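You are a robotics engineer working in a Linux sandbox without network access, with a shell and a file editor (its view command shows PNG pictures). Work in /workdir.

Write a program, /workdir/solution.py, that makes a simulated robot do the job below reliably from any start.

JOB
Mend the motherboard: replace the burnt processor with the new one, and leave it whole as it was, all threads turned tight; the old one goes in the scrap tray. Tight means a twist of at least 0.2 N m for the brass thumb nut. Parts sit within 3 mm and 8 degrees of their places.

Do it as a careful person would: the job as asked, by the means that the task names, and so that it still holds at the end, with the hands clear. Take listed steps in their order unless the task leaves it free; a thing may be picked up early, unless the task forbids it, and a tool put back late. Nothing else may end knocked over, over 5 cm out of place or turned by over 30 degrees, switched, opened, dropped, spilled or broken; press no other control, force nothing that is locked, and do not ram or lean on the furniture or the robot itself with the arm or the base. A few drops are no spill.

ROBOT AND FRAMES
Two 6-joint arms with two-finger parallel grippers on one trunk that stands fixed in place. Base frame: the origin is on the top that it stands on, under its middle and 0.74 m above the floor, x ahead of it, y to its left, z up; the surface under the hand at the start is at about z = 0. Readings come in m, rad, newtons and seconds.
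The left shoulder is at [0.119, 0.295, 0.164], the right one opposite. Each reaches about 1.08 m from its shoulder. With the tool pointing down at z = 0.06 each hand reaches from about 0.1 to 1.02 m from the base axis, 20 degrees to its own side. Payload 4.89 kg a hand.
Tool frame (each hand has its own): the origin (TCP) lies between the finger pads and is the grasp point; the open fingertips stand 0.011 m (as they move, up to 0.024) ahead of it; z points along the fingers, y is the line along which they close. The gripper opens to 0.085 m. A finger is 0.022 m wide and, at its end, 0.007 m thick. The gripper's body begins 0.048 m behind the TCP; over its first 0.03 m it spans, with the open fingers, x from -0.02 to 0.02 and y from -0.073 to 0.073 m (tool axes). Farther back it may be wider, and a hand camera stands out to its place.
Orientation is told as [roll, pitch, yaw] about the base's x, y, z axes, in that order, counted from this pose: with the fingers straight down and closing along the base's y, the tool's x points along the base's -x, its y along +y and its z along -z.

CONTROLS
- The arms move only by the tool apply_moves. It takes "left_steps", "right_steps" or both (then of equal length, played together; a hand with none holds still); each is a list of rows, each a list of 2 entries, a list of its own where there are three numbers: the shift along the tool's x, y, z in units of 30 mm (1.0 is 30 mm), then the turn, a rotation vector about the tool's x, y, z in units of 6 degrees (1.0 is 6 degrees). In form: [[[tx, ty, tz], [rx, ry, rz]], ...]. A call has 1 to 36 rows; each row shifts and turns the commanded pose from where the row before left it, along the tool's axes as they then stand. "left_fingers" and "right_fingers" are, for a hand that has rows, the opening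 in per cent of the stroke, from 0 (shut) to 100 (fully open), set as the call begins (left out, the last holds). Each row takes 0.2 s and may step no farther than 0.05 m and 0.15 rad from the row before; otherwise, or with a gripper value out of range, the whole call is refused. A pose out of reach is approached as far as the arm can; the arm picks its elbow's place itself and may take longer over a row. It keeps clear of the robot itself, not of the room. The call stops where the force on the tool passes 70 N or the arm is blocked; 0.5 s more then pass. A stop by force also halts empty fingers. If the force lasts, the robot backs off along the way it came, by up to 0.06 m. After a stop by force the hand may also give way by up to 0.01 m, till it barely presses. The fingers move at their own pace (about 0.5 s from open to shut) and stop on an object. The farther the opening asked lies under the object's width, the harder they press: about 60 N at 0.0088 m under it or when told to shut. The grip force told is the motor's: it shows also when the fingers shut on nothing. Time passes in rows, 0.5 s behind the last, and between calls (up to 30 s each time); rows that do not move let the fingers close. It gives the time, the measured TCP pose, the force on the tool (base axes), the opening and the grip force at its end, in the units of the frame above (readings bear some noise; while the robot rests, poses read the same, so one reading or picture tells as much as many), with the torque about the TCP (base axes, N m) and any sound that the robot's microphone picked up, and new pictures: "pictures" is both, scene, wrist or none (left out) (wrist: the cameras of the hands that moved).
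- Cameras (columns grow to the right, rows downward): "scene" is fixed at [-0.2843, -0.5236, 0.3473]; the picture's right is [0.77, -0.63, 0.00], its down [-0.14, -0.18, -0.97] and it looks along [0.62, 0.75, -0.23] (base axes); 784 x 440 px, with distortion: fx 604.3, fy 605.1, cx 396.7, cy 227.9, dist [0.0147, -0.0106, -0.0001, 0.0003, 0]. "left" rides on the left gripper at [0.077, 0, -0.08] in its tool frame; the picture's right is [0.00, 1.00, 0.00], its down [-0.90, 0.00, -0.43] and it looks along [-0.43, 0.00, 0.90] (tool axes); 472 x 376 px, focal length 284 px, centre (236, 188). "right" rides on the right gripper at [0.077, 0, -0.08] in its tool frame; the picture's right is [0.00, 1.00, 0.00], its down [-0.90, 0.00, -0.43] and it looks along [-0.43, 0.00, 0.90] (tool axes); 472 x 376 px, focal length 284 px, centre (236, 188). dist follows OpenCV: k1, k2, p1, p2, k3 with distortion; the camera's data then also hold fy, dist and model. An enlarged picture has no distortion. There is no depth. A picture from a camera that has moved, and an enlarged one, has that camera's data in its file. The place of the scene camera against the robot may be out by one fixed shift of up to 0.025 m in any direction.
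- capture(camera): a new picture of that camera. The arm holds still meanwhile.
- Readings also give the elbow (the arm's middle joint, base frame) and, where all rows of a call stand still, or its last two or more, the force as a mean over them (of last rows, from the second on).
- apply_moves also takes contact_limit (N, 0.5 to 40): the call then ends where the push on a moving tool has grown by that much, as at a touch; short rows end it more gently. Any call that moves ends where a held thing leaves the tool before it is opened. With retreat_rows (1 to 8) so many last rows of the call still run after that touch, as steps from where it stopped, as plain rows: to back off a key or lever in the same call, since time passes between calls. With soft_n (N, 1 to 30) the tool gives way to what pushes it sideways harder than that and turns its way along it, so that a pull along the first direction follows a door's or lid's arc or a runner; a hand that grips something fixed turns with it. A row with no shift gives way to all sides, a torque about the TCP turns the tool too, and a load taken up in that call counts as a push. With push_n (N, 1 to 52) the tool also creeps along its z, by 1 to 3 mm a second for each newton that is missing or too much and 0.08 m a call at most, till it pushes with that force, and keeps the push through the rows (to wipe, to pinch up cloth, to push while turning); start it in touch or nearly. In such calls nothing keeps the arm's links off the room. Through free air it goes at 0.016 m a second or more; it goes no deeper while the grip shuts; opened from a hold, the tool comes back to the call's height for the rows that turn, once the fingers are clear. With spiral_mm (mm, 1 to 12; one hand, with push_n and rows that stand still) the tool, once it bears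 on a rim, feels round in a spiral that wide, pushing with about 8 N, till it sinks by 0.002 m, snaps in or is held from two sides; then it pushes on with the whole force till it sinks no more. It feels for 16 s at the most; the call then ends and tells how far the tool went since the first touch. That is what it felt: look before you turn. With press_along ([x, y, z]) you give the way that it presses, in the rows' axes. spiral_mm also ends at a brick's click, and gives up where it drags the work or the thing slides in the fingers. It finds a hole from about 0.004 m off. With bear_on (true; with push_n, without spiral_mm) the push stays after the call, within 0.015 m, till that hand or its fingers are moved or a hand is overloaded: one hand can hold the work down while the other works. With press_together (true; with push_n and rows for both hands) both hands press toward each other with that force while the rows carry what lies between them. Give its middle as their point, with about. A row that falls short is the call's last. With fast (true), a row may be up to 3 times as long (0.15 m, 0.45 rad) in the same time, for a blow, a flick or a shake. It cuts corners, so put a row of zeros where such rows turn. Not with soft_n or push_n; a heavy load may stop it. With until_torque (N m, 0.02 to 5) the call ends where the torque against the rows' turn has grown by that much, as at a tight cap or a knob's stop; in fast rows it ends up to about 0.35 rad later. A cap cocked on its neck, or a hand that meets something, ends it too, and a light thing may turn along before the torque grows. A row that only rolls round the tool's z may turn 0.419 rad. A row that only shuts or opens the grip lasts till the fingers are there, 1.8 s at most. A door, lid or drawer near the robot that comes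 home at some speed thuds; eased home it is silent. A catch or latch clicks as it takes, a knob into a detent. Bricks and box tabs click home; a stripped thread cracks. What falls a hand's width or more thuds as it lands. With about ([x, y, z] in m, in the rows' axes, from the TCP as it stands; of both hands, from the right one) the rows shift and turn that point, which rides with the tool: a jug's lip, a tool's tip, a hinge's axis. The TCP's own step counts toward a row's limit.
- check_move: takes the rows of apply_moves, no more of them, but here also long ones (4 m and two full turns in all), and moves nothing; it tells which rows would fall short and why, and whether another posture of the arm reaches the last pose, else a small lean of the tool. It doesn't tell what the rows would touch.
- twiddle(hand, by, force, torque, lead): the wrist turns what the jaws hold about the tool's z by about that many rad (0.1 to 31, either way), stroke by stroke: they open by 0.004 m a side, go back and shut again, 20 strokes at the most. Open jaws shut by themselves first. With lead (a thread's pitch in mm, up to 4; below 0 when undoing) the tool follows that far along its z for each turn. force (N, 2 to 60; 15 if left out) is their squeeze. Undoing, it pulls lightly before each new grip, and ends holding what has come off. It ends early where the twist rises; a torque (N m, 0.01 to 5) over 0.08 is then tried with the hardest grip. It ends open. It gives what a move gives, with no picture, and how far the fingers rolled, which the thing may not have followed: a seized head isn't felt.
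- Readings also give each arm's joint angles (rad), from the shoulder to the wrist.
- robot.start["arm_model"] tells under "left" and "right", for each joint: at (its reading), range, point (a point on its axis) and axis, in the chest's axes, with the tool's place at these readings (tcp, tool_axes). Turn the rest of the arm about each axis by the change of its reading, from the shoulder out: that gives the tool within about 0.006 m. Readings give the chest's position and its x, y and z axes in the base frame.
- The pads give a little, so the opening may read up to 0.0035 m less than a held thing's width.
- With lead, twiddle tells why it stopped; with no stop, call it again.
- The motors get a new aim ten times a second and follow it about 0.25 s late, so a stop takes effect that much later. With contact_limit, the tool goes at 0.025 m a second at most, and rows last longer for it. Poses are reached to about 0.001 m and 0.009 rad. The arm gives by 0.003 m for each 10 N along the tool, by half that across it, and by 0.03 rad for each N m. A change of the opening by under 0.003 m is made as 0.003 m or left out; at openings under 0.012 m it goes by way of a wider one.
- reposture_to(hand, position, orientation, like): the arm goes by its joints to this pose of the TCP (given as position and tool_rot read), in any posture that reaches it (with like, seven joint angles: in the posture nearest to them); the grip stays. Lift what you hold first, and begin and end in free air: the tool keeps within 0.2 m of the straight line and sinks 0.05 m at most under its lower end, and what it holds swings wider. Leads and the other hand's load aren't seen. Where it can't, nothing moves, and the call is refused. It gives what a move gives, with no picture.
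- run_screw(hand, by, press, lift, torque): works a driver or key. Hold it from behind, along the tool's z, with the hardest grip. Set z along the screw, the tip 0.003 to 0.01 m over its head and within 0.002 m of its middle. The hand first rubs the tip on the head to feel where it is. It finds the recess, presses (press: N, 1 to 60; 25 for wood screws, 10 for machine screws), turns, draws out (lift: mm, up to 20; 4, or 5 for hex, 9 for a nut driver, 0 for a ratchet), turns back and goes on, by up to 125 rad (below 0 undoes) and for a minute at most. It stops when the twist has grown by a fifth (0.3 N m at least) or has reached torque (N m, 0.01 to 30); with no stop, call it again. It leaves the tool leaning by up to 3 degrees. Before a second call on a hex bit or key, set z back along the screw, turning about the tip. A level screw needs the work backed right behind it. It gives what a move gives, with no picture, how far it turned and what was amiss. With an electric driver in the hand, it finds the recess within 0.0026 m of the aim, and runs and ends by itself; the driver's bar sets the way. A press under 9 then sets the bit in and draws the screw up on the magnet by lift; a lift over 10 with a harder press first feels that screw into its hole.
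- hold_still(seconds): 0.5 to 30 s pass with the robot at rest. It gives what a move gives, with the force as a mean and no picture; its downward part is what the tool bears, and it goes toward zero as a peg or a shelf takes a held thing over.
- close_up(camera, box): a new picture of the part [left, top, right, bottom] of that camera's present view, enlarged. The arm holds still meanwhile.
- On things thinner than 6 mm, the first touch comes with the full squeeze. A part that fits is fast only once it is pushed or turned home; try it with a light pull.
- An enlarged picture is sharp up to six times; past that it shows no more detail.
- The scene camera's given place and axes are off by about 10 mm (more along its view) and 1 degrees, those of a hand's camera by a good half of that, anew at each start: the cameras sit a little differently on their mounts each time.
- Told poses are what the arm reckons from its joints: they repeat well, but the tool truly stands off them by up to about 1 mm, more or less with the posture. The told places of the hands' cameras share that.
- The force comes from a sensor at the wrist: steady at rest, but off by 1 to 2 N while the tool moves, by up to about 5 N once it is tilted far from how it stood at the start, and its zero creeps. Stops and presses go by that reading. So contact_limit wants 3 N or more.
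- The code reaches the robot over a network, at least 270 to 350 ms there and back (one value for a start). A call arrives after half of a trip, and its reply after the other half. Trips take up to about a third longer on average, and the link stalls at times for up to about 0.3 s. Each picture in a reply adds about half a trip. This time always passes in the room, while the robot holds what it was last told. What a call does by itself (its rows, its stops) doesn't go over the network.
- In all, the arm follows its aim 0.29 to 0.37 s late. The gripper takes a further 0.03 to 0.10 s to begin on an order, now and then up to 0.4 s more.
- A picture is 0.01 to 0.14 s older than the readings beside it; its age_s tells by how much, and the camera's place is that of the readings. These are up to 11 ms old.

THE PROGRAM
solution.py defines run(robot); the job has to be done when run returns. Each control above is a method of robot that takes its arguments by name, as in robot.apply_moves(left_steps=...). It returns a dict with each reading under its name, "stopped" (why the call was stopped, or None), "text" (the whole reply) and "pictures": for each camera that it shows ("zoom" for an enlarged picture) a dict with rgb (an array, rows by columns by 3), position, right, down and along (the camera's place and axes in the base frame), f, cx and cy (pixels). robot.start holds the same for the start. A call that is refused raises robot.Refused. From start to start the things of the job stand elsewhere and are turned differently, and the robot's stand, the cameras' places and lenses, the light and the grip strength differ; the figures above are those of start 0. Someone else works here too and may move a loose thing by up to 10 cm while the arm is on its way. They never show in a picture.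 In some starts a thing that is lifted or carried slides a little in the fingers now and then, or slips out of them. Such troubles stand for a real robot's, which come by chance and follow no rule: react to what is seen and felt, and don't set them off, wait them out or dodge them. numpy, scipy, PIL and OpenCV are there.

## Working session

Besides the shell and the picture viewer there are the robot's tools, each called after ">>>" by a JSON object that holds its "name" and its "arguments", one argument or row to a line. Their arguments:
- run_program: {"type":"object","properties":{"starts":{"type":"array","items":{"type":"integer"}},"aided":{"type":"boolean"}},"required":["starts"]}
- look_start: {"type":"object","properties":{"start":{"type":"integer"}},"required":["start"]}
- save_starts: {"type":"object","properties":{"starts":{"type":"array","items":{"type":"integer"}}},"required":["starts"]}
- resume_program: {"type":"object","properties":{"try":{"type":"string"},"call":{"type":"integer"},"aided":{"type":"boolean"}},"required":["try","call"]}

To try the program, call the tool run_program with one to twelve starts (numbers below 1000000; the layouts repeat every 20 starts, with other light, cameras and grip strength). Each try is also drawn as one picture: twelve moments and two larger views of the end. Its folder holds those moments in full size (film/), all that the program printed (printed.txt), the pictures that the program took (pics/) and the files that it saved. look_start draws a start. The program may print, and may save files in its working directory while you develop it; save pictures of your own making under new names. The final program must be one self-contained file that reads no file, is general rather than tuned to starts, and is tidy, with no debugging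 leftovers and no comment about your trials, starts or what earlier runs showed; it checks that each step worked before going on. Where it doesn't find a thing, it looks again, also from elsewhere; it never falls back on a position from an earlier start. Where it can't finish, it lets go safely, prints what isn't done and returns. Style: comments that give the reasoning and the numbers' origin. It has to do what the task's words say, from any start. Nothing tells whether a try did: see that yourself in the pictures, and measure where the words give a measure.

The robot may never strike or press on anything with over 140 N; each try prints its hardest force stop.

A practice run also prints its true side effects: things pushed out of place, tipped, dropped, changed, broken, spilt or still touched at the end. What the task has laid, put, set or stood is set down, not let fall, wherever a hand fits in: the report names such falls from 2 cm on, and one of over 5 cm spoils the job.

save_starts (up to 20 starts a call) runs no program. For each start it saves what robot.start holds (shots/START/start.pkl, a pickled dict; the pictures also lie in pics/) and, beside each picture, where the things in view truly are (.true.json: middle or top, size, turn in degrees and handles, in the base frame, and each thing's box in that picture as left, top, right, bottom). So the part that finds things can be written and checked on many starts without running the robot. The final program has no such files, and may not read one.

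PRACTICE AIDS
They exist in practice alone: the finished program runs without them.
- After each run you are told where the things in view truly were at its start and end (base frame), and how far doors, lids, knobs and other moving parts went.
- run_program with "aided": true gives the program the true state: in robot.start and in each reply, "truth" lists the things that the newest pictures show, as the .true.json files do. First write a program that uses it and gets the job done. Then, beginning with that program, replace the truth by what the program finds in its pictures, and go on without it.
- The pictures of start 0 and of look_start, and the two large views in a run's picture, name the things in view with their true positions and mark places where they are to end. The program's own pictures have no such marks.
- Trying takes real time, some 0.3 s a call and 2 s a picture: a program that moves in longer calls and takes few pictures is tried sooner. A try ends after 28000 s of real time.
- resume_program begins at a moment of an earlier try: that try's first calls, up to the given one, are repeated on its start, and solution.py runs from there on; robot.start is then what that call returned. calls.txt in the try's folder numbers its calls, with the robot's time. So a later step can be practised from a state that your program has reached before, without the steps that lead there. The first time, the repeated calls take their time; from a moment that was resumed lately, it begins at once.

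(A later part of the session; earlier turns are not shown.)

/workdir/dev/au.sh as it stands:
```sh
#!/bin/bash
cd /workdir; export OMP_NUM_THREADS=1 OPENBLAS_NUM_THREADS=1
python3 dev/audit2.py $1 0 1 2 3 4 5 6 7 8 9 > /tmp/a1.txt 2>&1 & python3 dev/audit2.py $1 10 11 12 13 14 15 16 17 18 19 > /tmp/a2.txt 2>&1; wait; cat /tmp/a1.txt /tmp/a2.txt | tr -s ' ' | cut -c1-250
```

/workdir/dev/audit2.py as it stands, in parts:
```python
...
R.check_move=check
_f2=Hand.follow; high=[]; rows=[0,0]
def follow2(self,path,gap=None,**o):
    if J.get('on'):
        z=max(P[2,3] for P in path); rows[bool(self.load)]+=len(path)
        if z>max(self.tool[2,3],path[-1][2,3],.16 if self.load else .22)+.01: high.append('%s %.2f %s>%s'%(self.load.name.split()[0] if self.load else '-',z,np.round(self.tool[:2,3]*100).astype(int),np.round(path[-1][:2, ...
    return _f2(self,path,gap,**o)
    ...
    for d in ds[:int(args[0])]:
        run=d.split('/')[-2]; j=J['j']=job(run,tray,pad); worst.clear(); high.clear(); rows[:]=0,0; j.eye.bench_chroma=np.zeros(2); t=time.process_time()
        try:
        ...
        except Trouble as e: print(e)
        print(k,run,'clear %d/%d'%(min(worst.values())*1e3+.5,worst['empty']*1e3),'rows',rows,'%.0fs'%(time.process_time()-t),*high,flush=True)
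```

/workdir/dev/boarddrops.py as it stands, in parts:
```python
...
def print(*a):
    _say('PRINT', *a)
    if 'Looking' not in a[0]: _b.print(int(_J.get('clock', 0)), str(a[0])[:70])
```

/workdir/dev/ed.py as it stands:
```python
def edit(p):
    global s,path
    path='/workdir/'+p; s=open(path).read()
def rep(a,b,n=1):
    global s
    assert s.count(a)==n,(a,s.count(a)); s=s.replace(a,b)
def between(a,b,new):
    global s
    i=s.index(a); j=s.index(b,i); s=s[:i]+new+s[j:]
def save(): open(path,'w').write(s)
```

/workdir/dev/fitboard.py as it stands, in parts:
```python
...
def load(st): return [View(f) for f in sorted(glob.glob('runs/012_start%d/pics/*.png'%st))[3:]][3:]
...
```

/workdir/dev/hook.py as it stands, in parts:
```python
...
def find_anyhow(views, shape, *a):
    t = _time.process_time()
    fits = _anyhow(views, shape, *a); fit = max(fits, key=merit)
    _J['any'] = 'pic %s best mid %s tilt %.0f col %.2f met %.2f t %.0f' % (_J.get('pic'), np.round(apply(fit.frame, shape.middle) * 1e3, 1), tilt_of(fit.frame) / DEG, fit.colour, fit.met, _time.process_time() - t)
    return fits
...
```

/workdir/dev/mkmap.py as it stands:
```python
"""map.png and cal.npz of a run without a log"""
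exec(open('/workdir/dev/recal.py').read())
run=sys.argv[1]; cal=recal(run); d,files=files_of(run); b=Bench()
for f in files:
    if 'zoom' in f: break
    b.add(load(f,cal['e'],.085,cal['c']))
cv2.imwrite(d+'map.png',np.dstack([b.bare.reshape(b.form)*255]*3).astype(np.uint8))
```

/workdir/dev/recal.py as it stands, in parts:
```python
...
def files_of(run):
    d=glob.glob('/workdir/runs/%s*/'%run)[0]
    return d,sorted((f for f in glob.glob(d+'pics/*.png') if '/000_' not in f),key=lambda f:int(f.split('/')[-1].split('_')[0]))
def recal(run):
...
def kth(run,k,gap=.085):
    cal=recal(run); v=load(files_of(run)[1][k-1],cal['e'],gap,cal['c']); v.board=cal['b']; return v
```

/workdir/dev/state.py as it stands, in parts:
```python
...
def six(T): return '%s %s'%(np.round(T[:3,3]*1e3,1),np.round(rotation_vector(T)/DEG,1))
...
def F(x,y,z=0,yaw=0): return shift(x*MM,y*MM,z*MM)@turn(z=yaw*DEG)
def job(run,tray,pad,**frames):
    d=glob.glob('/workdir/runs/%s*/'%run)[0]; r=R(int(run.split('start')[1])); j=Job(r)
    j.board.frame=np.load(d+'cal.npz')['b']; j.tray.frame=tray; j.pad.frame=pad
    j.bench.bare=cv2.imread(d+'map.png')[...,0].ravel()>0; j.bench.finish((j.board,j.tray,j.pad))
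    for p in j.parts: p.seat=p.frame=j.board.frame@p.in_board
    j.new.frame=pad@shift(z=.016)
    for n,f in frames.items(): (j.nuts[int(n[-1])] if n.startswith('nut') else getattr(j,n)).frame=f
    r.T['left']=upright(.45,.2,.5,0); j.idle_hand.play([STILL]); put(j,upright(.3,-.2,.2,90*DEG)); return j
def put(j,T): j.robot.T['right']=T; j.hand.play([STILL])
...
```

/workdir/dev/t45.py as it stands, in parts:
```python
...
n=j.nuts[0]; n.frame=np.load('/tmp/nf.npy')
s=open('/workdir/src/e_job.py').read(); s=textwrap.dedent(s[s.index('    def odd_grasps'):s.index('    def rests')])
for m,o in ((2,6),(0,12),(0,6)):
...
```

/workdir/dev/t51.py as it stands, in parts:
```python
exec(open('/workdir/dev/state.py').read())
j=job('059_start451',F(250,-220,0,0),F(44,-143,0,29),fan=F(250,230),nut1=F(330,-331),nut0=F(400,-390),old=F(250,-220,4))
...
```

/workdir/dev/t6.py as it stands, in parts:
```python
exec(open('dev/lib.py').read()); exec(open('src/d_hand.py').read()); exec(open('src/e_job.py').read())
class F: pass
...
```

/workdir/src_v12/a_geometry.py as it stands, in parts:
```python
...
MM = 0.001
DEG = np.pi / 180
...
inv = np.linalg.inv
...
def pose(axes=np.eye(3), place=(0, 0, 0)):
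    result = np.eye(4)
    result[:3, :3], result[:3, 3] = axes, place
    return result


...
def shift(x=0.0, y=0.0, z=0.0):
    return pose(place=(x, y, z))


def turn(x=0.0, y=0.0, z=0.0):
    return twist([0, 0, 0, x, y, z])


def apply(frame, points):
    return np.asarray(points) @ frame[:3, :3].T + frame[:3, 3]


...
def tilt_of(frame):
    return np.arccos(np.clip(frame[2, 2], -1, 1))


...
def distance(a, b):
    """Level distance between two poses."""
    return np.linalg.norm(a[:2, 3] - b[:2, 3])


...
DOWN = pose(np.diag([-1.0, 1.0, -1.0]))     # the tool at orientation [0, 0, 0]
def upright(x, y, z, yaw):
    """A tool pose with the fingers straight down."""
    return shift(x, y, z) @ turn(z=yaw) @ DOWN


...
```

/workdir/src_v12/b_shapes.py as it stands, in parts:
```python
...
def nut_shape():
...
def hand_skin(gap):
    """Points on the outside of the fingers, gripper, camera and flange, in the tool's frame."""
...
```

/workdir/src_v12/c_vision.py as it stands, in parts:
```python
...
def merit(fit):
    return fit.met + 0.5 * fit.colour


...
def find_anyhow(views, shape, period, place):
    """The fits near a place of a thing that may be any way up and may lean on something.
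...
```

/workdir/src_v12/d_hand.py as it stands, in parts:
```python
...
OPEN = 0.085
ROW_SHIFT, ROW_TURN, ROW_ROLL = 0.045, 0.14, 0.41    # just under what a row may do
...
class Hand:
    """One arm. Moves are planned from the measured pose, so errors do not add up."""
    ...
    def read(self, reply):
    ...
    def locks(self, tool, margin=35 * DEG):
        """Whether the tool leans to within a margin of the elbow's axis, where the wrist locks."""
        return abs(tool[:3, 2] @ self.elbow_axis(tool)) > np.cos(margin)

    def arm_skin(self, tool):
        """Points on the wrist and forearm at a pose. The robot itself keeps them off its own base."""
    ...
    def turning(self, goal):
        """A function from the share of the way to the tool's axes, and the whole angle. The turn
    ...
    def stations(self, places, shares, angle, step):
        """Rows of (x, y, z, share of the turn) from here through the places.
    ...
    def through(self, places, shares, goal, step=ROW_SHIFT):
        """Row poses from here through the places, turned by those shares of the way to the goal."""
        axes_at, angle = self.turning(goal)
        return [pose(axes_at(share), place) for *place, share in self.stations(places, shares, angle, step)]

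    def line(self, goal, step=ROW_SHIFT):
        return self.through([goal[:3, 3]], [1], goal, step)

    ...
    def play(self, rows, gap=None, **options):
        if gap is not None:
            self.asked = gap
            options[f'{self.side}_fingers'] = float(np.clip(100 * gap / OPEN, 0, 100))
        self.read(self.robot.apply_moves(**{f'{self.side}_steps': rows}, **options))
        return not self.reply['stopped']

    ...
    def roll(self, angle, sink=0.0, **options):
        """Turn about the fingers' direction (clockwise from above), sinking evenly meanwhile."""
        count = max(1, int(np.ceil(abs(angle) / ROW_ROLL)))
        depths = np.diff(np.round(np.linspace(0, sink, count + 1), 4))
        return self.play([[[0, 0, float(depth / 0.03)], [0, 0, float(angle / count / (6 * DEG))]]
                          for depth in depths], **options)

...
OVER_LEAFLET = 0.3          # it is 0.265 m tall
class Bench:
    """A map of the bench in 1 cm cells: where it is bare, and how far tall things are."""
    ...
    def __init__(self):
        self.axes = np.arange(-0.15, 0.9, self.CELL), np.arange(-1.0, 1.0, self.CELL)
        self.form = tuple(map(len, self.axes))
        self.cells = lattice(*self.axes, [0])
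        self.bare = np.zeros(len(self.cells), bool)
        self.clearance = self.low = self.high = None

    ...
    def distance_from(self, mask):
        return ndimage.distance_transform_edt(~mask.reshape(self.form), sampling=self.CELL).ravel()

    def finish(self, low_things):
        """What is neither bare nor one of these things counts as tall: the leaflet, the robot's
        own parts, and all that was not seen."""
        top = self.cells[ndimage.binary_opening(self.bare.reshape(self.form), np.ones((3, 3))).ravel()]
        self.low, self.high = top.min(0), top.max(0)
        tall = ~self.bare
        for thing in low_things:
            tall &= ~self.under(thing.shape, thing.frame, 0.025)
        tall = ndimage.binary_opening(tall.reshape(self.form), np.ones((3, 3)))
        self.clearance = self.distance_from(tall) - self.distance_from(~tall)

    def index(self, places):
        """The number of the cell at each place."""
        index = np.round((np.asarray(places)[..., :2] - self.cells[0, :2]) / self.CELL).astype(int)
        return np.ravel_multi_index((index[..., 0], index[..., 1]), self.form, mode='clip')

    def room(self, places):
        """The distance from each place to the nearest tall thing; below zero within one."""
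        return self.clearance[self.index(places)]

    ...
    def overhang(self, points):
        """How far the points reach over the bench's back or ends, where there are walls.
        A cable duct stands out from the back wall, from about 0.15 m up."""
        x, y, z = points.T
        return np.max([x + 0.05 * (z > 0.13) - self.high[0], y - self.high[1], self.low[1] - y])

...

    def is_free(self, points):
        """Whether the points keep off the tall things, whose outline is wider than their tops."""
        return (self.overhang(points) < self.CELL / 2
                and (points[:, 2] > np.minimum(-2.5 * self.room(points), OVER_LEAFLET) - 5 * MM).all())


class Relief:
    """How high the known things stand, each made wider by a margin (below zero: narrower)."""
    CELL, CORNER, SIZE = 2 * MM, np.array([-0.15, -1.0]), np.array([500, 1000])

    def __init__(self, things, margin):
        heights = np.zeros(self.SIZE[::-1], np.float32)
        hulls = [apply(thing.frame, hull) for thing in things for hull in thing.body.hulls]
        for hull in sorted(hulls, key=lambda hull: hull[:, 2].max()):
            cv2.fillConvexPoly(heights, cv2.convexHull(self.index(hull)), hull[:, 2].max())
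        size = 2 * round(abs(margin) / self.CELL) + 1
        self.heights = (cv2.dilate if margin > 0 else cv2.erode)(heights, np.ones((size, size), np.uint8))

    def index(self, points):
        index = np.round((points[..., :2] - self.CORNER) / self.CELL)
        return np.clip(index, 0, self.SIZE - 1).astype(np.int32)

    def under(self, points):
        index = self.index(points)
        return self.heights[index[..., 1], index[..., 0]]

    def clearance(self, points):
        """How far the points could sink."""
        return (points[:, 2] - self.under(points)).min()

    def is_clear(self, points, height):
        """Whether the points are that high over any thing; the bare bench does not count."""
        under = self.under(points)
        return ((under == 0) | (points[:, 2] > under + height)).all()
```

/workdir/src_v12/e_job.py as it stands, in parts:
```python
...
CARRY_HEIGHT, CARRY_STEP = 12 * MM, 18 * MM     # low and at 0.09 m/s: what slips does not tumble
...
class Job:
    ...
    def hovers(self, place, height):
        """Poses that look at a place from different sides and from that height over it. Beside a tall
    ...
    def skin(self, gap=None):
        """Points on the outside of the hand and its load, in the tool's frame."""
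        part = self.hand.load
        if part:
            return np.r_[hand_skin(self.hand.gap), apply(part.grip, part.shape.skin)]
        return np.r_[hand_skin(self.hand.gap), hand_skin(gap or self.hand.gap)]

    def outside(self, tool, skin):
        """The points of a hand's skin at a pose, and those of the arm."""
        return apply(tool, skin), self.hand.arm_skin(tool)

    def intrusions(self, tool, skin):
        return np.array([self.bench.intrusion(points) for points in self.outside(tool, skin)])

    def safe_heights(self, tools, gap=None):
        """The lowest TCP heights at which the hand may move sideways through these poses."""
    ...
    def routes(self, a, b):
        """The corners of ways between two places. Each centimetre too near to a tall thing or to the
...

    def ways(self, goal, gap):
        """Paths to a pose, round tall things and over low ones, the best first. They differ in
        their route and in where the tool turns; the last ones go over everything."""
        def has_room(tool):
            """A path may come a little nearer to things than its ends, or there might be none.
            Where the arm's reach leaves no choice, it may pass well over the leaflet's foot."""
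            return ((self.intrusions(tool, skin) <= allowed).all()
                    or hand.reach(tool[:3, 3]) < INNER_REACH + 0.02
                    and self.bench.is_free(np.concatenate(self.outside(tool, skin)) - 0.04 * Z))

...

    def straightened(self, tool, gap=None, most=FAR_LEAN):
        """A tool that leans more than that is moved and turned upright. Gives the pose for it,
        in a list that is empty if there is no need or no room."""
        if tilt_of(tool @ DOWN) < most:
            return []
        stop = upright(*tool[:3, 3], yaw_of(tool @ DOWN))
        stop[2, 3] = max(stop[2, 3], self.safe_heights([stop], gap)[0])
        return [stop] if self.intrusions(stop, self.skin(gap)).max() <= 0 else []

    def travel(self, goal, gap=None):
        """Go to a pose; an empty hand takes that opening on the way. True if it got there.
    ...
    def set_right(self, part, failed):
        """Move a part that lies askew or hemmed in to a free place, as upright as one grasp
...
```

View /workdir/pics/v064.png

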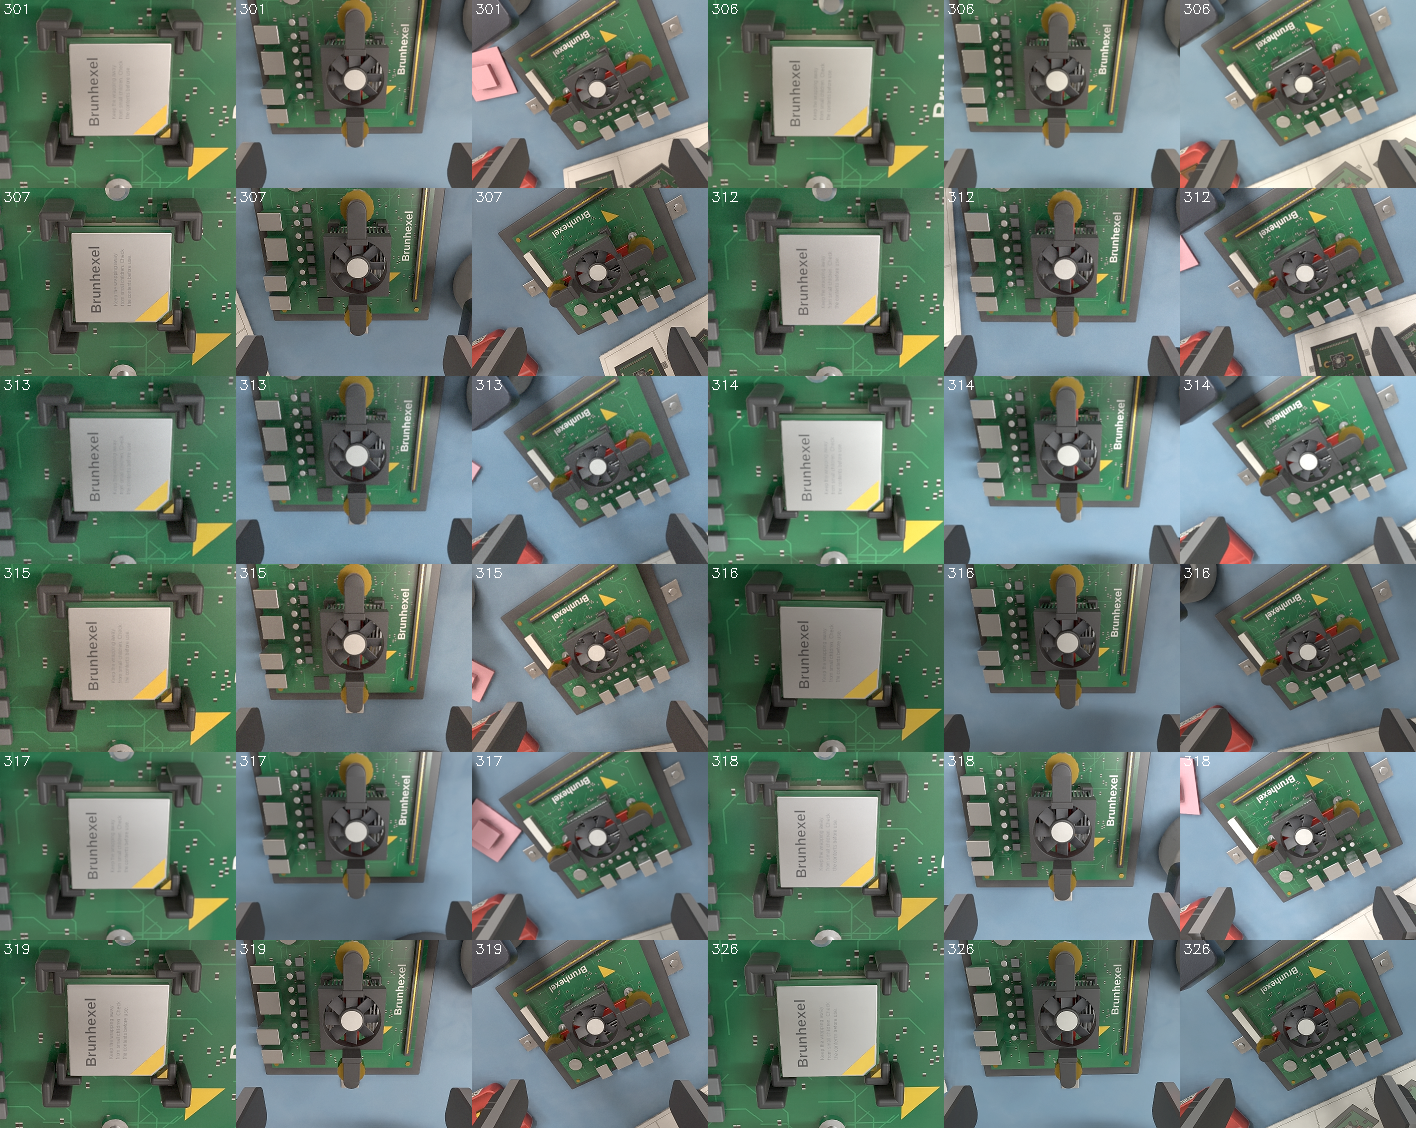

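View /workdir/runs/064_start307/film.png

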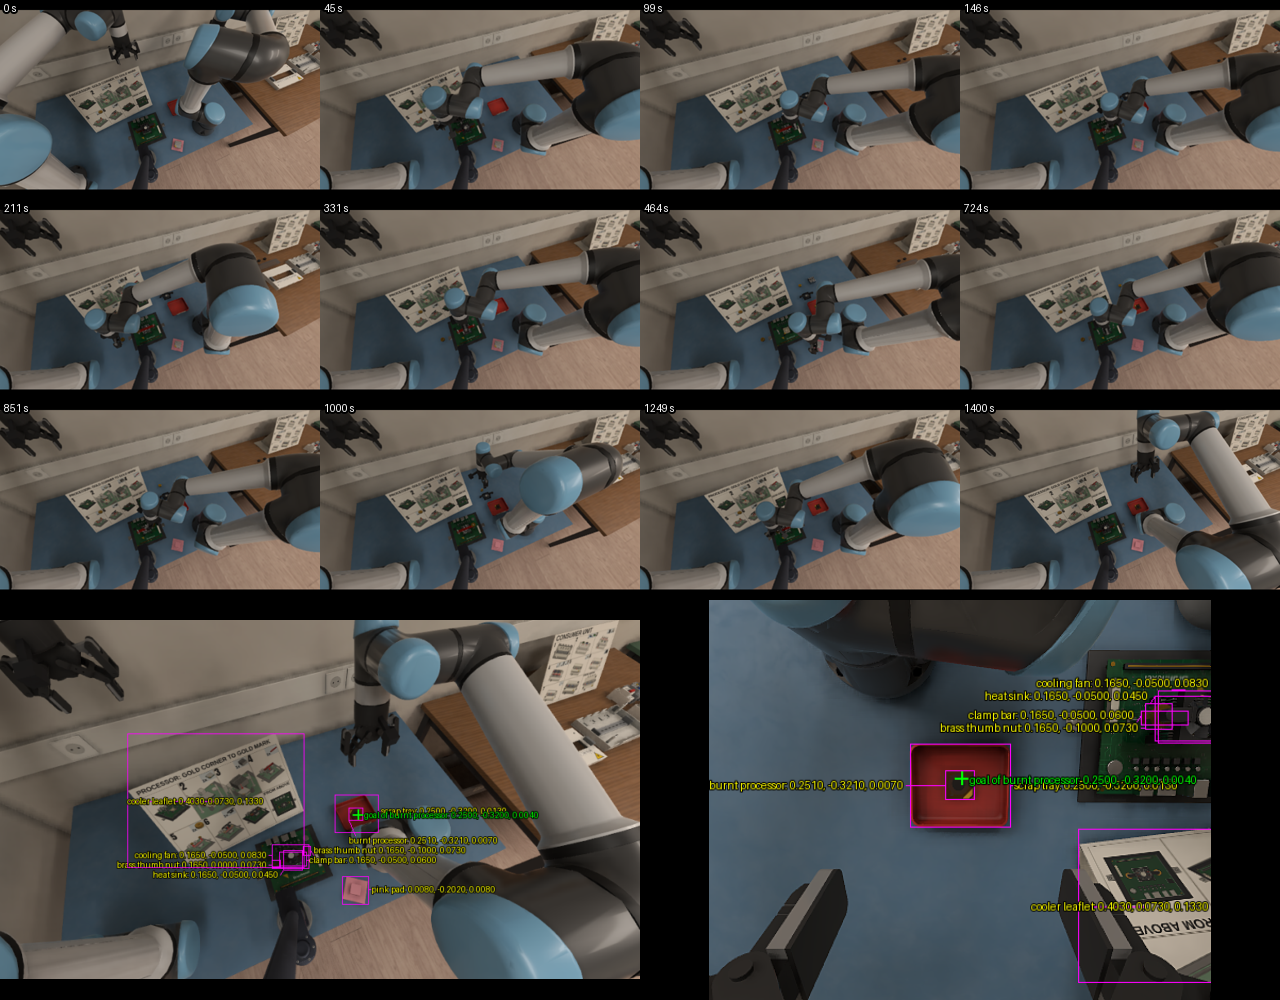

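```bash
cd /workdir && python3 - <<'EOF'
import cv2,glob,numpy as np
fs=sorted(glob.glob('runs/064_start307/film/*.png')); ims=[cv2.imread(f,0).astype(np.float32) for f in fs]; h,w=ims[0].shape; print(w,h)
s=w/320
x0,x1,y0,y1=[int(v*s) for v in (64,84,82,98)]
for f,im in zip(fs,ims):
    M=np.eye(2,3,dtype=np.float32)
    try: c,M=cv2.findTransformECC(ims[0][y0:y1,x0:x1],im[y0:y1,x0:x1],M,cv2.MOTION_TRANSLATION)
    except Exception as e: c=0
    print(f,round(c,3),M[:,2])
EOF
cat > /tmp/d4.py <<'EOF'
exec(open('/workdir/dev/recal.py').read())
d,files=files_of('064_start307'); cal=recal('064_start307')
calls=[l.split() for l in open(d+'calls.txt')]; pc=[c for c in calls if c[3] in('capture','close_up')]
for k,(f,c) in enumerate(zip(files,pc)):
    v=load(f,cal['e'],.085,cal['c']); print(k+1,c[0],c[1],c[3][:3],six(v.tool@DOWN))
EOF
python3 /tmp/d4.py | tr -s ' ' | cut -c1-90 | paste - - | column -t -s$'\t'
```

```text
640 400
runs/064_start307/film/00_0s.png 1.0 [-1.1761718e-08  1.4566435e-08]
runs/064_start307/film/01_45s.png 0.967 [-0.019495    0.03146256]
runs/064_start307/film/02_99s.png 0.973 [-0.08309602  0.0420438 ]
runs/064_start307/film/03_146s.png 0.973 [-0.09127188  0.04343047]
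runs/064_start307/film/04_211s.png 0.964 [-0.1298583   0.04481705]
runs/064_start307/film/05_331s.png 0.967 [-0.07725803  0.04835628]
runs/064_start307/film/06_464s.png 0.973 [-0.09313649  0.04073672]
runs/064_start307/film/07_724s.png 0.973 [-0.03956752  0.02547545]
runs/064_start307/film/08_851s.png 0.973 [-0.07871666  0.04051077]
runs/064_start307/film/09_1000s.png 0.975 [-0.15909883  0.03650054]
runs/064_start307/film/10_1249s.png 0.963 [-2.5004346  1.6114191]
runs/064_start307/film/11_1400s.png 0.952 [-2.3126874  1.644583 ]bash: column: command not found
```

```bash
cd /workdir && python3 /tmp/d4.py | tr -s ' ' | awk '$3>980 && $3<1260' | cut -c1-100; awk '$2>995 && $2<1160 && $4!="check_move"' runs/064_start307/calls.txt | tr '\n' ';' | sed 's/ s / /g; s/apply_moves/m/g'
```

```text
83 583 981.6 clo [ 428.71 -270.72 107.79] [ 0.08 0.33 89.79]
84 587 988.4 clo [ 428.44 -270.62 108.64] [ 0.11 -0.06 -29.78]
85 591 993.6 clo [ 428.56 -269.87 108.67] [ -0.02 0.05 -90.21]
86 595 1008.3 clo [ 298.3 -295.08 148.61] [ 0.43 -0.05 90.12]
87 599 1012.6 clo [ 371.38 -280.15 90.06] [-0.22 0.05 90.13]
88 627 1062.9 clo [ 480.23 -269.78 113.68] [ -0.05 0.07 -90.05]
89 631 1069.7 clo [ 480.74 -270.28 113.33] [ 0.05 -0.25 29.63]
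90 635 1076.1 clo [ 480.33 -270.16 113.36] [ 0.39 0.07 135.42]
91 642 1093.6 clo [ 479.65 -269.72 25.56] [ 0.17 -0.37 89.95]
92 647 1106.9 clo [165.17 -0.34 129.15] [ 0.09 -0.65 89.95]
93 653 1117.2 clo [164.89 0.34 96.92] [ 0.61 -0.34 89.98]
94 661 1130.4 clo [164.83 0.22 95.1 ] [ 0.49 0.66 -108.39]
95 668 1144.2 clo [165.11 -0.16 93.36] [ 0.51 0.69 -108.55]
96 677 1160.4 clo [165.21 0.21 93.97] [ 0.07 0.09 -108. ]
97 684 1174.0 clo [165.33 0.67 92.04] [ -0.02 0.27 -108.36]
98 692 1188.9 clo [164.99 0.14 90.85] [ 0.12 0.07 -108.3 ]
99 700 1203.6 clo [165.14 -0.01 90.28] [ 0.09 0.51 -108.39]
100 714 1254.1 clo [164.93 0.86 90.18] [ 0.06 0.1 -107.89]
594 1007.9 m;595 1008.3 close_up;598 1012.3 m;599 1012.6 close_up;602 1024.4 m;604 1028.3 m;605 1029.7 m;606 1032.0 m;607 1033.4 m;608 1035.1 m;611 1038.7 m;613 1042.2 m;615 1046.5 m;616 1049.9 m;617 1051.2 m;618 1052.8 m;624 1058.6 m;626 1062.5 m;627 1062.9 close_up;630 1069.4 m;631 1069.7 close_up;634 1075.8 m;635 1076.1 close_up;638 1088.4 m;639 1089.7 m;640 1091.9 m;641 1093.2 m;642 1093.6 close_up;643 1095.6 m;645 1104.2 m;646 1106.5 m;647 1106.9 close_up;648 1108.9 m;649 1110.2 m;650 1111.6 m;651 1112.9 m;652 1116.8 m;653 1117.2 close_up;654 1118.9 m;655 1121.1 m;656 1122.4 m;657 1123.6 m;658 1127.5 m;659 1128.9 m;660 1130.0 m;661 1130.4 close_up;662 1134.8 m;663 1136.2 m;664 1137.3 m;665 1141.3 m;666 1142.7 m;667 1143.8 m;668 1144.2 close_up;669 1148.4 m;670 1149.8 m;671 1151.1 m;672 1152.3 m;673 1156.2 m;674 1157.6 m;675 1158.7 m;
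```

```bash
cd /workdir && python3 dev/mkmap.py 064_start307 && cat > /tmp/d5.py <<'EOF'
exec(open('/workdir/dev/recal.py').read())
views=[kth('064_start307',k) for k in (83,84,85)]
fits=find_anyhow(views,nut_shape(),0,np.array([.4285,-.2705,0])); fr=max(fits,key=merit).frame
fr=fr@turn(z=np.arctan2(-fr[2,0],fr[2,1])); print(six(fr),merit(max(fits,key=merit))); np.save('/tmp/nut.npy',fr)
EOF
python3 /tmp/d5.py; cat > /tmp/d6.py <<'EOF'
exec(open('/workdir/dev/state.py').read())
j=job('064_start307',F(250,-320,0,90),F(8,-202,0,-125),fan=F(371.4,-280,0,0),nut1=np.load('/tmp/nut.npy'),old=F(251,-321,4,0))
j.new.frame=j.new.seat
put(j,upright(.3714,-.28,.09,90*DEG))
L=inv(F(405,67,0,-82))
def pen(P):
    u,v,z=apply(L,P).T
    return np.minimum(.21-abs(u),(.0965*(1-z/.265)-abs(v))*.94).max()
_f=Hand.follow
def follow(self,path,gap=None,**o):
    print(len(path),'to',six(path[-1]@DOWN),'into tent: hand %.0f arm %.0f'%(1e3*max(pen(apply(T,hand_skin(self.gap))) for T in path),1e3*max(pen(self.arm_skin(T)) for T in path)),np.max([j.intrusions(T,j.skin()) for T in path],0))
    return _f(self,path,gap,**o)
Hand.follow=follow; Job.take_stock=lambda *a:None
j.set_right(j.nuts[1],[])
j.travel(next(j.hovers(np.array([.48,-.27,.003]),.11)),OPEN)
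EOF
python3 /tmp/d6.py
```

```text
[ 423.42 -274.34   13.3 ] [ 41.62 100.97 100.97] 1.3558020190612299
35 to [ 438.1 -259.5   83.9] [  -0.    -0.  -134.8] into tent: hand -19 arm -60 [-0.02 -0.02]
12 to [ 438.1 -259.5   61.3] [ -46.6  -19.4 -128.1] into tent: hand -12 arm -18 [-0.01   0.036]
1 to [ 438.1 -259.5   51.3] [ -46.6  -19.4 -128.1] into tent: hand -12 arm -19 [-0.01   0.036]
5 to [ 438.1 -259.5   26.3] [ -46.6  -19.4 -128.1] into tent: hand -12 arm -10 [-0.01   0.036]
3 to [ 438.2 -259.5   38.3] [ -46.6  -19.4 -128.1] into tent: hand -12 arm -11 [-0.01   0.036]
8 to [ 438.2 -259.5   41.9] [   0.     0.  -134.8] into tent: hand -13 arm -12 [-0.01  0.02]
13 to [ 480.  -283.    43.8] [  0.   -0.  -89.8] into tent: hand -32 arm -60 [-0.02 -0.02]
14 to [ 480.  -283.    43.8] [ 39.   39.1 -83.5] into tent: hand -35 arm -82 [-0.02 -0.02]
10 to [ 480.  -283.    24.3] [ 39.   39.1 -83.5] into tent: hand -119 arm -224 [-0.02 -0.02]
3 to [ 480.1 -283.    49.3] [ 39.   39.1 -83.5] into tent: hand -119 arm -224 [-0.02 -0.02]
14 to [ 480.1 -283.    77.8] [ -0.   -0.  -89.8] into tent: hand -35 arm -82 [-0.02 -0.02]
30 to [ 480. -270.  113.] [ 0. -0. 90.] into tent: hand -33 arm -71 [-0.02 -0.02]
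```

```bash
cd /workdir && cat > /tmp/p5.py <<'EOF'
exec(open('dev/ed.py').read())
edit('src/d_hand.py')
rep("self.clearance = self.low = self.high = None","self.clearance = self.heights = self.low = self.high = None")
rep("""        self.clearance = self.distance_from(tall) - self.distance_from(~tall)
""","""        self.clearance = self.distance_from(tall) - self.distance_from(~tall)
        # The leaflet is a tent that faces the robot: its front rises by 2.5 in 1, its ends are upright.
        depth = ndimage.distance_transform_edt(tall, sampling=(self.CELL, 10 * self.CELL))
        self.heights = np.minimum(2.5 * depth.ravel(), OVER_LEAFLET)
""")
between("    def is_free(self, points):","class Relief:",'''    def is_free(self, points, margin=-5 * MM):
        """Whether the points keep off the walls, and so high over the tall things."""
        under = self.heights[self.index(points)]
        return (self.overhang(points) < self.CELL / 2
                and ((under == 0) | (points[:, 2] > under + margin)).all())


''')
save()
edit('src/e_job.py')
rep("np.concatenate(self.outside(tool, skin)) - 0.04 * Z))","np.concatenate(self.outside(tool, skin)), 0.03))")
save()
EOF
python3 /tmp/p5.py; python3 /tmp/d6.py; cat >> dev/audit2.py <<'EOF'
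EOF
python3 - <<'EOF'
s=open('/workdir/dev/audit2.py').read()
s=s.replace("        z=max(P[2,3] for P in path);","        tent[0]=max(tent[0],*[pen(np.concatenate(J['j'].outside(T,J['j'].skin()))) for T in path])\n        z=max(P[2,3] for P in path);")
s=s.replace("_f2=Hand.follow;","""import json; tent=[-1,None]
def pen(P):
    u,v,z=apply(tent[1],P).T
    return np.minimum(.21-abs(u),(.0965*(1-z/.265)-abs(v))*.94).max()
def leaflet(k):
    for f in sorted(glob.glob('/workdir/shots/%d/pics/*.true.json'%k)):
        d=json.load(open(f))
        for t in (d if isinstance(d,list) else d.get('things',[])):
            if 'leaf' in t['name']: return inv(shift(*t['centre'][:2])@turn(z=t['yaw']*DEG))
_f2=Hand.follow;""")
s=s.replace("worst.clear();","worst.clear(); tent[:]=-1,leaflet(k);").replace("'rows',rows,","'tent %.0f'%(-1e3*tent[0]),'rows',rows,")
open('/workdir/dev/audit2.py','w').write(s)
EOF
time dev/au.sh 3
```

```text
35 to [ 438.1 -259.5   83.9] [  -0.    -0.  -134.8] into tent: hand -19 arm -60 [-0.02 -0.02]
12 to [ 438.1 -259.5   61.3] [ -46.6  -19.4 -128.1] into tent: hand -12 arm -18 [-0.01   0.036]
1 to [ 438.1 -259.5   51.3] [ -46.6  -19.4 -128.1] into tent: hand -12 arm -19 [-0.01   0.036]
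5 to [ 438.1 -259.5   26.3] [ -46.6  -19.4 -128.1] into tent: hand -12 arm -10 [-0.01   0.036]
3 to [ 438.2 -259.5   38.3] [ -46.6  -19.4 -128.1] into tent: hand -12 arm -11 [-0.01   0.036]
8 to [ 438.2 -259.5   41.9] [   0.     0.  -134.8] into tent: hand -13 arm -12 [-0.01  0.02]
13 to [ 480.  -283.    43.8] [  0.   -0.  -89.8] into tent: hand -32 arm -60 [-0.02 -0.02]
14 to [ 480.  -283.    43.8] [ 39.   39.1 -83.5] into tent: hand -35 arm -82 [-0.02 -0.02]
10 to [ 480.  -283.    24.3] [ 39.   39.1 -83.5] into tent: hand -119 arm -224 [-0.02 -0.02]
3 to [ 480.1 -283.    49.3] [ 39.   39.1 -83.5] into tent: hand -119 arm -224 [-0.02 -0.02]
14 to [ 480.1 -283.    77.8] [ -0.   -0.  -89.8] into tent: hand -35 arm -82 [-0.02 -0.02]
30 to [ 480. -270.  113.] [ 0. -0. 90.] into tent: hand -33 arm -71 [-0.02 -0.02]
0 060_start160 clear 12/34 tent 55 rows [549, 399] 4s
0 059_start440 clear 12/34 tent 55 rows [548, 398] 4s
0 049_start420 clear 12/34 tent 55 rows [549, 399] 4s
1 060_start161 clear 12/33 tent 49 rows [567, 469] 4s
1 059_start441 clear 12/31 tent 51 rows [560, 445] 4s
1 049_start421 clear 12/31 tent 47 rows [557, 440] 5s
2 060_start162 clear 12/34 tent 25 rows [626, 344] 5s
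2 059_start442 clear 12/34 tent 25 rows [626, 346] 4s
2 049_start422 clear 12/31 tent 25 rows [647, 340] 4s
3 060_start163 clear 12/30 tent 41 rows [551, 338] 4s
3 059_start443 clear 12/30 tent 41 rows [545, 338] 4s
3 043_start403 clear 12/30 tent 44 rows [544, 330] 4s
4 060_start164 clear 12/34 tent 62 rows [549, 381] 4s
4 049_start424 clear 12/34 tent 62 rows [549, 375] 4s
4 016_start4 clear 12/34 tent 62 rows [546, 340] 4s
5 060_start165 clear 12/34 tent 27 rows [606, 411] 4s
5 059_start445 clear 12/34 tent 27 rows [630, 412] 5s
5 043_start405 clear 12/34 tent 27 rows [608, 412] 4s
6 060_start166 clear 12/30 tent 16 rows [591, 480] 5s
6 059_start446 clear 12/28 tent 16 rows [594, 479] 6s
6 043_start406 clear 12/28 tent 16 rows [591, 476] 6s
7 064_start307 clear 12/31 tent 52 rows [611, 396] 5s
7 060_start167 clear 12/31 tent 52 rows [610, 398] 5s
7 049_start427 clear 12/34 tent 52 rows [607, 399] 5s
8 060_start168 clear 12/32 tent 48 rows [548, 370] 4s
8 059_start448 clear 12/32 tent 58 rows [568, 379] 4s
8 043_start408 clear 12/32 tent 45 rows [549, 373] 4s
9 060_start169 clear 12/32 tent 52 rows [542, 328] 4s
9 043_start409 clear 12/32 tent 52 rows [542, 328] 4s
9 028_start49 clear 12/32 tent 56 rows [542, 327] 4s
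10 060_start170 clear 12/34 tent 58 rows [543, 402] 4s
10 059_start450 clear 12/30 tent 54 rows [541, 404] 4s
10 049_start430 clear 12/28 tent 54 rows [545, 400] 4s
11 060_start171 clear 12/35 tent 22 rows [564, 376] 4s
11 059_start451 clear 12/35 tent 46 rows [548, 337] 4s
11 043_start411 clear 12/35 tent 22 rows [564, 373] 4s
12 049_start432 clear 12/35 tent 44 rows [552, 395] 4s
12 017_start12 clear 12/34 tent 43 rows [551, 391] 4s
13 059_start453 clear 12/35 tent 56 rows [535, 325] 4s
13 043_start413 clear 12/35 tent 56 rows [537, 332] 4s
13 017_start13 clear 12/35 tent 56 rows [542, 330] 4s
14 049_start434 clear 12/34 tent 57 rows [550, 349] 4s
14 035_start234 clear 12/30 tent 57 rows [553, 346] 4s
14 017_start14 clear 12/30 tent 57 rows [553, 345] 4s
15 049_start435 clear 12/33 tent 25 rows [564, 424] 4s
15 035_start295 clear 12/33 tent 25 rows [565, 428] 4s
15 028_start55 clear 12/33 tent 27 rows [565, 434] 4s
16 059_start456 clear 12/28 tent 44 rows [566, 402] 4s
16 049_start436 clear 12/28 tent 44 rows [565, 388] 4s
16 043_start416 clear 12/28 tent 44 rows [568, 341] 4s
17 049_start437 clear 12/34 tent 56 rows [536, 328] 4s
17 043_start417 clear 12/34 tent 56 rows [536, 329] 4s
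17 035_start217 clear 12/34 tent 56 rows [537, 329] 4s
18 059_start458 clear 12/34 tent 32 rows [648, 418] 5s
18 043_start418 clear 12/34 tent 36 rows [621, 358] 4s
18 020_start18 clear 12/31 tent 52 rows [627, 355] 4s
19 049_start439 clear 12/34 tent 62 rows [548, 333] 4s
19 021_start19 clear 12/34 tent 61 rows [548, 340] 4s
real	2m15.927s
user	3m53.207s
sys	0m18.983s
```

```bash
cd /workdir && cat > /tmp/d7.py <<'EOF'
exec(open('/workdir/dev/state.py').read())
if sys.argv[1]=='old':
    Bench.is_free=lambda self,points,margin=-5*MM:(self.overhang(points) < self.CELL / 2 and (points[:, 2] > np.minimum(-2.5 * self.room(points), OVER_LEAFLET) +margin).all())
def pen(P):
    u,v,z=apply(L,P).T
    return np.minimum(.21-abs(u),(.0965*(1-z/.265)-abs(v))*.94).max()
_f=Hand.follow; W=[]
def follow(self,path,gap=None,**o):
    W.append((max(pen(apply(T,hand_skin(self.gap))) for T in path),max(pen(self.arm_skin(T)) for T in path),max(T[2,3] for T in path)*bool(self.load)))
    return _f(self,path,gap,**o)
Hand.follow=follow; Job.take_stock=lambda *a:None
rng=np.random.default_rng(1); nut=np.load('/tmp/nut.npy'); nut[:2,3]=0
for run,lf,tray in (('064_start307',(405,67,0,-82),-320),('060_start166',(423,-35,0,-90),-220)):
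  L=inv(F(*lf))
  for i in range(12):
    d=rng.uniform(.03,.14); p=apply(inv(L),[.21+d,rng.uniform(-.07,.07),0])
    j=job(run,F(250,tray,0,90),F(8,-202,0,-125),nut1=shift(*p)@turn(z=rng.uniform(0,7))@nut)
    put(j,upright(.38,-.42,.12,90*DEG)); W.clear(); W.append((-1,-1,0)); msg=''
    try: j.set_right(j.nuts[1],[])
    except Trouble as e: msg=e
    print(run,'%.0f'%(d*1e3),np.round(np.max(W,0)*1e3),'tilt %.0f'%(tilt_of(j.nuts[1].frame)/DEG),'moved %.0f'%(1e3*np.linalg.norm(j.nuts[1].frame[:2,3]-p[:2])),msg,flush=True)
EOF
export OMP_NUM_THREADS=1; python3 /tmp/d7.py old > /tmp/o1 & python3 /tmp/d7.py new > /tmp/o2; wait; paste /tmp/o1 /tmp/o2
```

```text
064_start307 86 [-31. -20.  45.] tilt 90 moved 50 	064_start307 86 [-31. -20.  45.] tilt 90 moved 50 
064_start307 134 [-48. -77.  43.] tilt 0 moved 21 	064_start307 134 [-48. -77.  43.] tilt 0 moved 21 
064_start307 121 [-32. -83.  44.] tilt 0 moved 17 	064_start307 121 [-32. -83.  44.] tilt 0 moved 17 
064_start307 33 [-11. -26. 342.] tilt 0 moved 93 	064_start307 33 [-11. -26. 342.] tilt 0 moved 93 
064_start307 66 [23. -4. 43.] tilt 0 moved 59 	064_start307 66 [  4. -32.  50.] tilt 0 moved 59 
064_start307 80 [-12. -44.  44.] tilt 0 moved 55 	064_start307 80 [-12. -44.  44.] tilt 0 moved 55 
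064_start307 52 [  8. -44.  43.] tilt 0 moved 76 	064_start307 52 [  5. -46.  46.] tilt 0 moved 76 
064_start307 61 [ -4. -14.  45.] tilt 90 moved 76 	064_start307 61 [ -4. -14.  45.] tilt 90 moved 76 
064_start307 136 [-46. -89.  44.] tilt 0 moved 19 	064_start307 136 [-46. -89.  44.] tilt 0 moved 19 
064_start307 60 [-11. -14.  45.] tilt 90 moved 73 	064_start307 60 [-11. -14.  45.] tilt 90 moved 73 
064_start307 87 [-33. -55.  44.] tilt 0 moved 45 	064_start307 87 [-33. -55.  44.] tilt 0 moved 45 
064_start307 115 [-5. -8. 44.] tilt 0 moved 25 	064_start307 115 [-5. -8. 44.] tilt 0 moved 25 
060_start166 34 [ -6. -25.  44.] tilt 0 moved 92 	060_start166 34 [ -6. -25.  44.] tilt 0 moved 92 
060_start166 37 [ 19. -38.  50.] tilt 0 moved 126 	060_start166 37 [ -1. -21.  46.] tilt 90 moved 92 
060_start166 95 [-3. -8. 44.] tilt 0 moved 36 	060_start166 95 [-3. -8. 44.] tilt 0 moved 36 
060_start166 86 [ 13. -14.  50.] tilt 0 moved 42 	060_start166 86 [-13. -26.  45.] tilt 90 moved 37 
060_start166 46 [-11. -26.  43.] tilt 0 moved 107 	060_start166 46 [-11. -26.  43.] tilt 0 moved 107 
060_start166 117 [-17. -32. 180.] tilt 0 moved 22 	060_start166 117 [-17. -32. 180.] tilt 0 moved 22 
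060_start166 51 [ 12. -24. 350.] tilt 0 moved 76 	060_start166 51 [ -4. -31.  46.] tilt 90 moved 78 
060_start166 125 [-39. -61.  44.] tilt 0 moved 26 	060_start166 125 [-39. -61.  44.] tilt 0 moved 26 
060_start166 60 [ -7. -39.  44.] tilt 0 moved 67 	060_start166 60 [ -7. -39.  44.] tilt 0 moved 67 
060_start166 109 [-14. -25.  44.] tilt 0 moved 52 	060_start166 109 [-14. -25.  44.] tilt 0 moved 52 
060_start166 54 [ -4. -43.  50.] tilt 0 moved 205 	060_start166 54 [ -4. -43.  50.] tilt 0 moved 205 
060_start166 136 [-70. -44.  44.] tilt 0 moved 24 	060_start166 136 [-70. -44.  44.] tilt 0 moved 24 
```

```bash
cd /workdir && cat > /tmp/p6.py <<'EOF'
exec(open('dev/ed.py').read())
edit('src/e_job.py')
between("    def ways(self, goal, gap):","    def straightened(",'''    def paths(self, goal, gap, lift):
        """Paths to a pose that go so much higher than the low things ask.
        They differ in their route and in where the tool turns."""
        hand = self.hand
        step = CARRY_STEP if hand.load else ROW_SHIFT
        start, end = hand.tool[:3, 3], goal[:3, 3]
        axes_at, angle = hand.turning(goal)
        if distance(hand.tool, goal) < 4 * MM and angle < 4 * DEG:      # all but straight up or down
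            yield hand.line(goal, step)
        for route in self.routes(start[:2], end[:2]):
            corners = np.repeat([[*place, start[2]] for place in route], 2, axis=0)
            even = np.cumsum(np.linalg.norm(np.diff(corners, axis=0, prepend=[start]), axis=1) + 1e-9)
            sudden = [np.arange(len(corners)) > 2 * k for k in np.roll(range(len(route)), -1)]
            for shares in (even / even[-1], *sudden):
                way = hand.stations(corners, shares, angle, step)
                tools = [pose(axes_at(share), place) for *place, share in way]
                heights = self.safe_heights(tools, gap) + lift
                heights[[0, -1]] = np.maximum(heights[[0, -1]], [start[2], end[2]])
                # Climb and sink at a slope of 1.5; in a turn the camera goes round at 0.1 m.
                legs = np.diff(way, axis=0, prepend=way[:1]) * [1, 1, 0, 0.1 * angle]
                gone = np.cumsum(np.linalg.norm(legs, axis=1))
                way[:, 2] = (heights - 1.5 * np.abs(gone - gone[:, None])).max(1)
                way = np.r_[way[:1], way, [[*end, 1]]]
                yield hand.through(way[:, :3], way[:, 3], goal, min(1.5 * step, ROW_SHIFT + 2 * MM))

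    def ways(self, goal, gap):
        """The paths that have room: first those round the tall things, then those over the leaflet's
        foot. Those over everything come last, for what falls from there may end anywhere."""
        hand, skin = self.hand, self.skin(gap)
        # A path may come a little nearer to things than its ends, or there might be none.
        allowed = np.maximum(self.intrusions(hand.tool, skin), self.intrusions(goal, skin)) + Bench.CELL
        for lift in (0, OVER_LEAFLET):
            tight = []
            for path in self.paths(goal, gap, lift):
                if any(hand.locks(tool, 30 * DEG) for tool in path):
                    continue
                near = [points for tool in path if (self.intrusions(tool, skin) > allowed).any()
                        for points in self.outside(tool, skin)]
                if not near:
                    yield path
                elif self.bench.is_free(np.concatenate(near), 0.03):
                    tight.append(path)
            yield from tight

''')
save()
EOF
python3 /tmp/p6.py; export OMP_NUM_THREADS=1; python3 /tmp/d7.py new;  time dev/au.sh 2
```

```text
064_start307 86 [-31. -20.  45.] tilt 90 moved 50 
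064_start307 134 [-48. -77.  43.] tilt 0 moved 21 
064_start307 121 [-32. -83.  44.] tilt 0 moved 17 
064_start307 33 [ -1. -17.  44.] tilt 0 moved 93 
064_start307 66 [  4. -32.  50.] tilt 0 moved 59 
064_start307 80 [-12. -44.  44.] tilt 0 moved 55 
064_start307 52 [  5. -46.  46.] tilt 0 moved 76 
064_start307 61 [ -4. -14.  45.] tilt 90 moved 76 
064_start307 136 [-46. -89.  44.] tilt 0 moved 19 
064_start307 60 [-11. -14.  45.] tilt 90 moved 73 
064_start307 87 [-33. -55.  44.] tilt 0 moved 45 
064_start307 115 [-5. -8. 44.] tilt 0 moved 25 
060_start166 34 [ -6. -25.  44.] tilt 0 moved 92 
060_start166 37 [ -1. -21.  46.] tilt 90 moved 92 
060_start166 95 [-3. -8. 44.] tilt 0 moved 36 
060_start166 86 [-13. -26.  45.] tilt 90 moved 37 
060_start166 46 [-11. -26.  43.] tilt 0 moved 107 
060_start166 117 [-17. -32. 180.] tilt 0 moved 22 
060_start166 51 [ -4. -31.  46.] tilt 90 moved 78 
060_start166 125 [-39. -61.  44.] tilt 0 moved 26 
060_start166 60 [ -7. -39.  44.] tilt 0 moved 67 
060_start166 109 [-14. -25.  44.] tilt 0 moved 52 
060_start166 54 [ -4. -43.  50.] tilt 0 moved 205 
060_start166 136 [-70. -44.  44.] tilt 0 moved 24 
0 060_start160 clear 12/34 tent 55 rows [549, 399] 2s
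0 059_start440 clear 12/34 tent 55 rows [548, 398] 2s
1 060_start161 clear 12/33 tent 49 rows [567, 469] 3s
1 059_start441 clear 12/31 tent 51 rows [560, 445] 3s
2 060_start162 clear 12/34 tent 25 rows [626, 344] 2s
2 059_start442 clear 12/34 tent 25 rows [626, 346] 2s
3 060_start163 clear 12/30 tent 41 rows [551, 338] 2s
3 059_start443 clear 12/30 tent 41 rows [545, 338] 2s
4 060_start164 clear 12/34 tent 62 rows [549, 381] 2s
4 049_start424 clear 12/34 tent 62 rows [549, 375] 2s
5 060_start165 clear 12/34 tent 27 rows [606, 411] 2s
5 059_start445 clear 12/34 tent 27 rows [630, 412] 3s
6 060_start166 clear 12/30 tent 16 rows [591, 480] 5s
6 059_start446 clear 12/28 tent 16 rows [594, 479] 6s
7 064_start307 clear 12/31 tent 52 rows [613, 396] 3s
7 060_start167 clear 12/31 tent 52 rows [612, 398] 3s
8 060_start168 clear 12/32 tent 48 rows [548, 370] 2s
8 059_start448 clear 12/32 tent 58 rows [568, 379] 2s
9 060_start169 clear 12/32 tent 52 rows [542, 328] 2s
9 043_start409 clear 12/32 tent 52 rows [542, 328] 2s
10 060_start170 clear 12/34 tent 58 rows [543, 402] 2s
10 059_start450 clear 12/30 tent 54 rows [541, 404] 2s
11 060_start171 clear 12/35 tent 22 rows [564, 376] 2s
11 059_start451 clear 12/35 tent 46 rows [548, 337] 2s
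12 049_start432 clear 12/35 tent 44 rows [552, 395] 2s
12 017_start12 clear 12/34 tent 43 rows [551, 391] 2s
13 059_start453 clear 12/35 tent 56 rows [535, 325] 2s
13 043_start413 clear 12/35 tent 56 rows [537, 332] 2s
14 049_start434 clear 12/34 tent 57 rows [550, 349] 2s
14 035_start234 clear 12/30 tent 57 rows [553, 346] 2s
15 049_start435 clear 12/33 tent 25 rows [564, 424] 3s
15 035_start295 clear 12/33 tent 25 rows [565, 428] 2s
16 059_start456 clear 12/28 tent 44 rows [566, 402] 2s
16 049_start436 clear 12/28 tent 44 rows [565, 388] 2s
17 049_start437 clear 12/34 tent 56 rows [536, 328] 2s
17 043_start417 clear 12/34 tent 56 rows [536, 329] 2s
18 059_start458 clear 12/34 tent 32 rows [648, 418] 3s
18 043_start418 clear 12/34 tent 36 rows [621, 358] 2s
19 049_start439 clear 12/34 tent 62 rows [548, 333] 2s
19 021_start19 clear 12/34 tent 61 rows [548, 340] 2s
real	0m57.298s
user	1m41.814s
sys	0m1.007s
```

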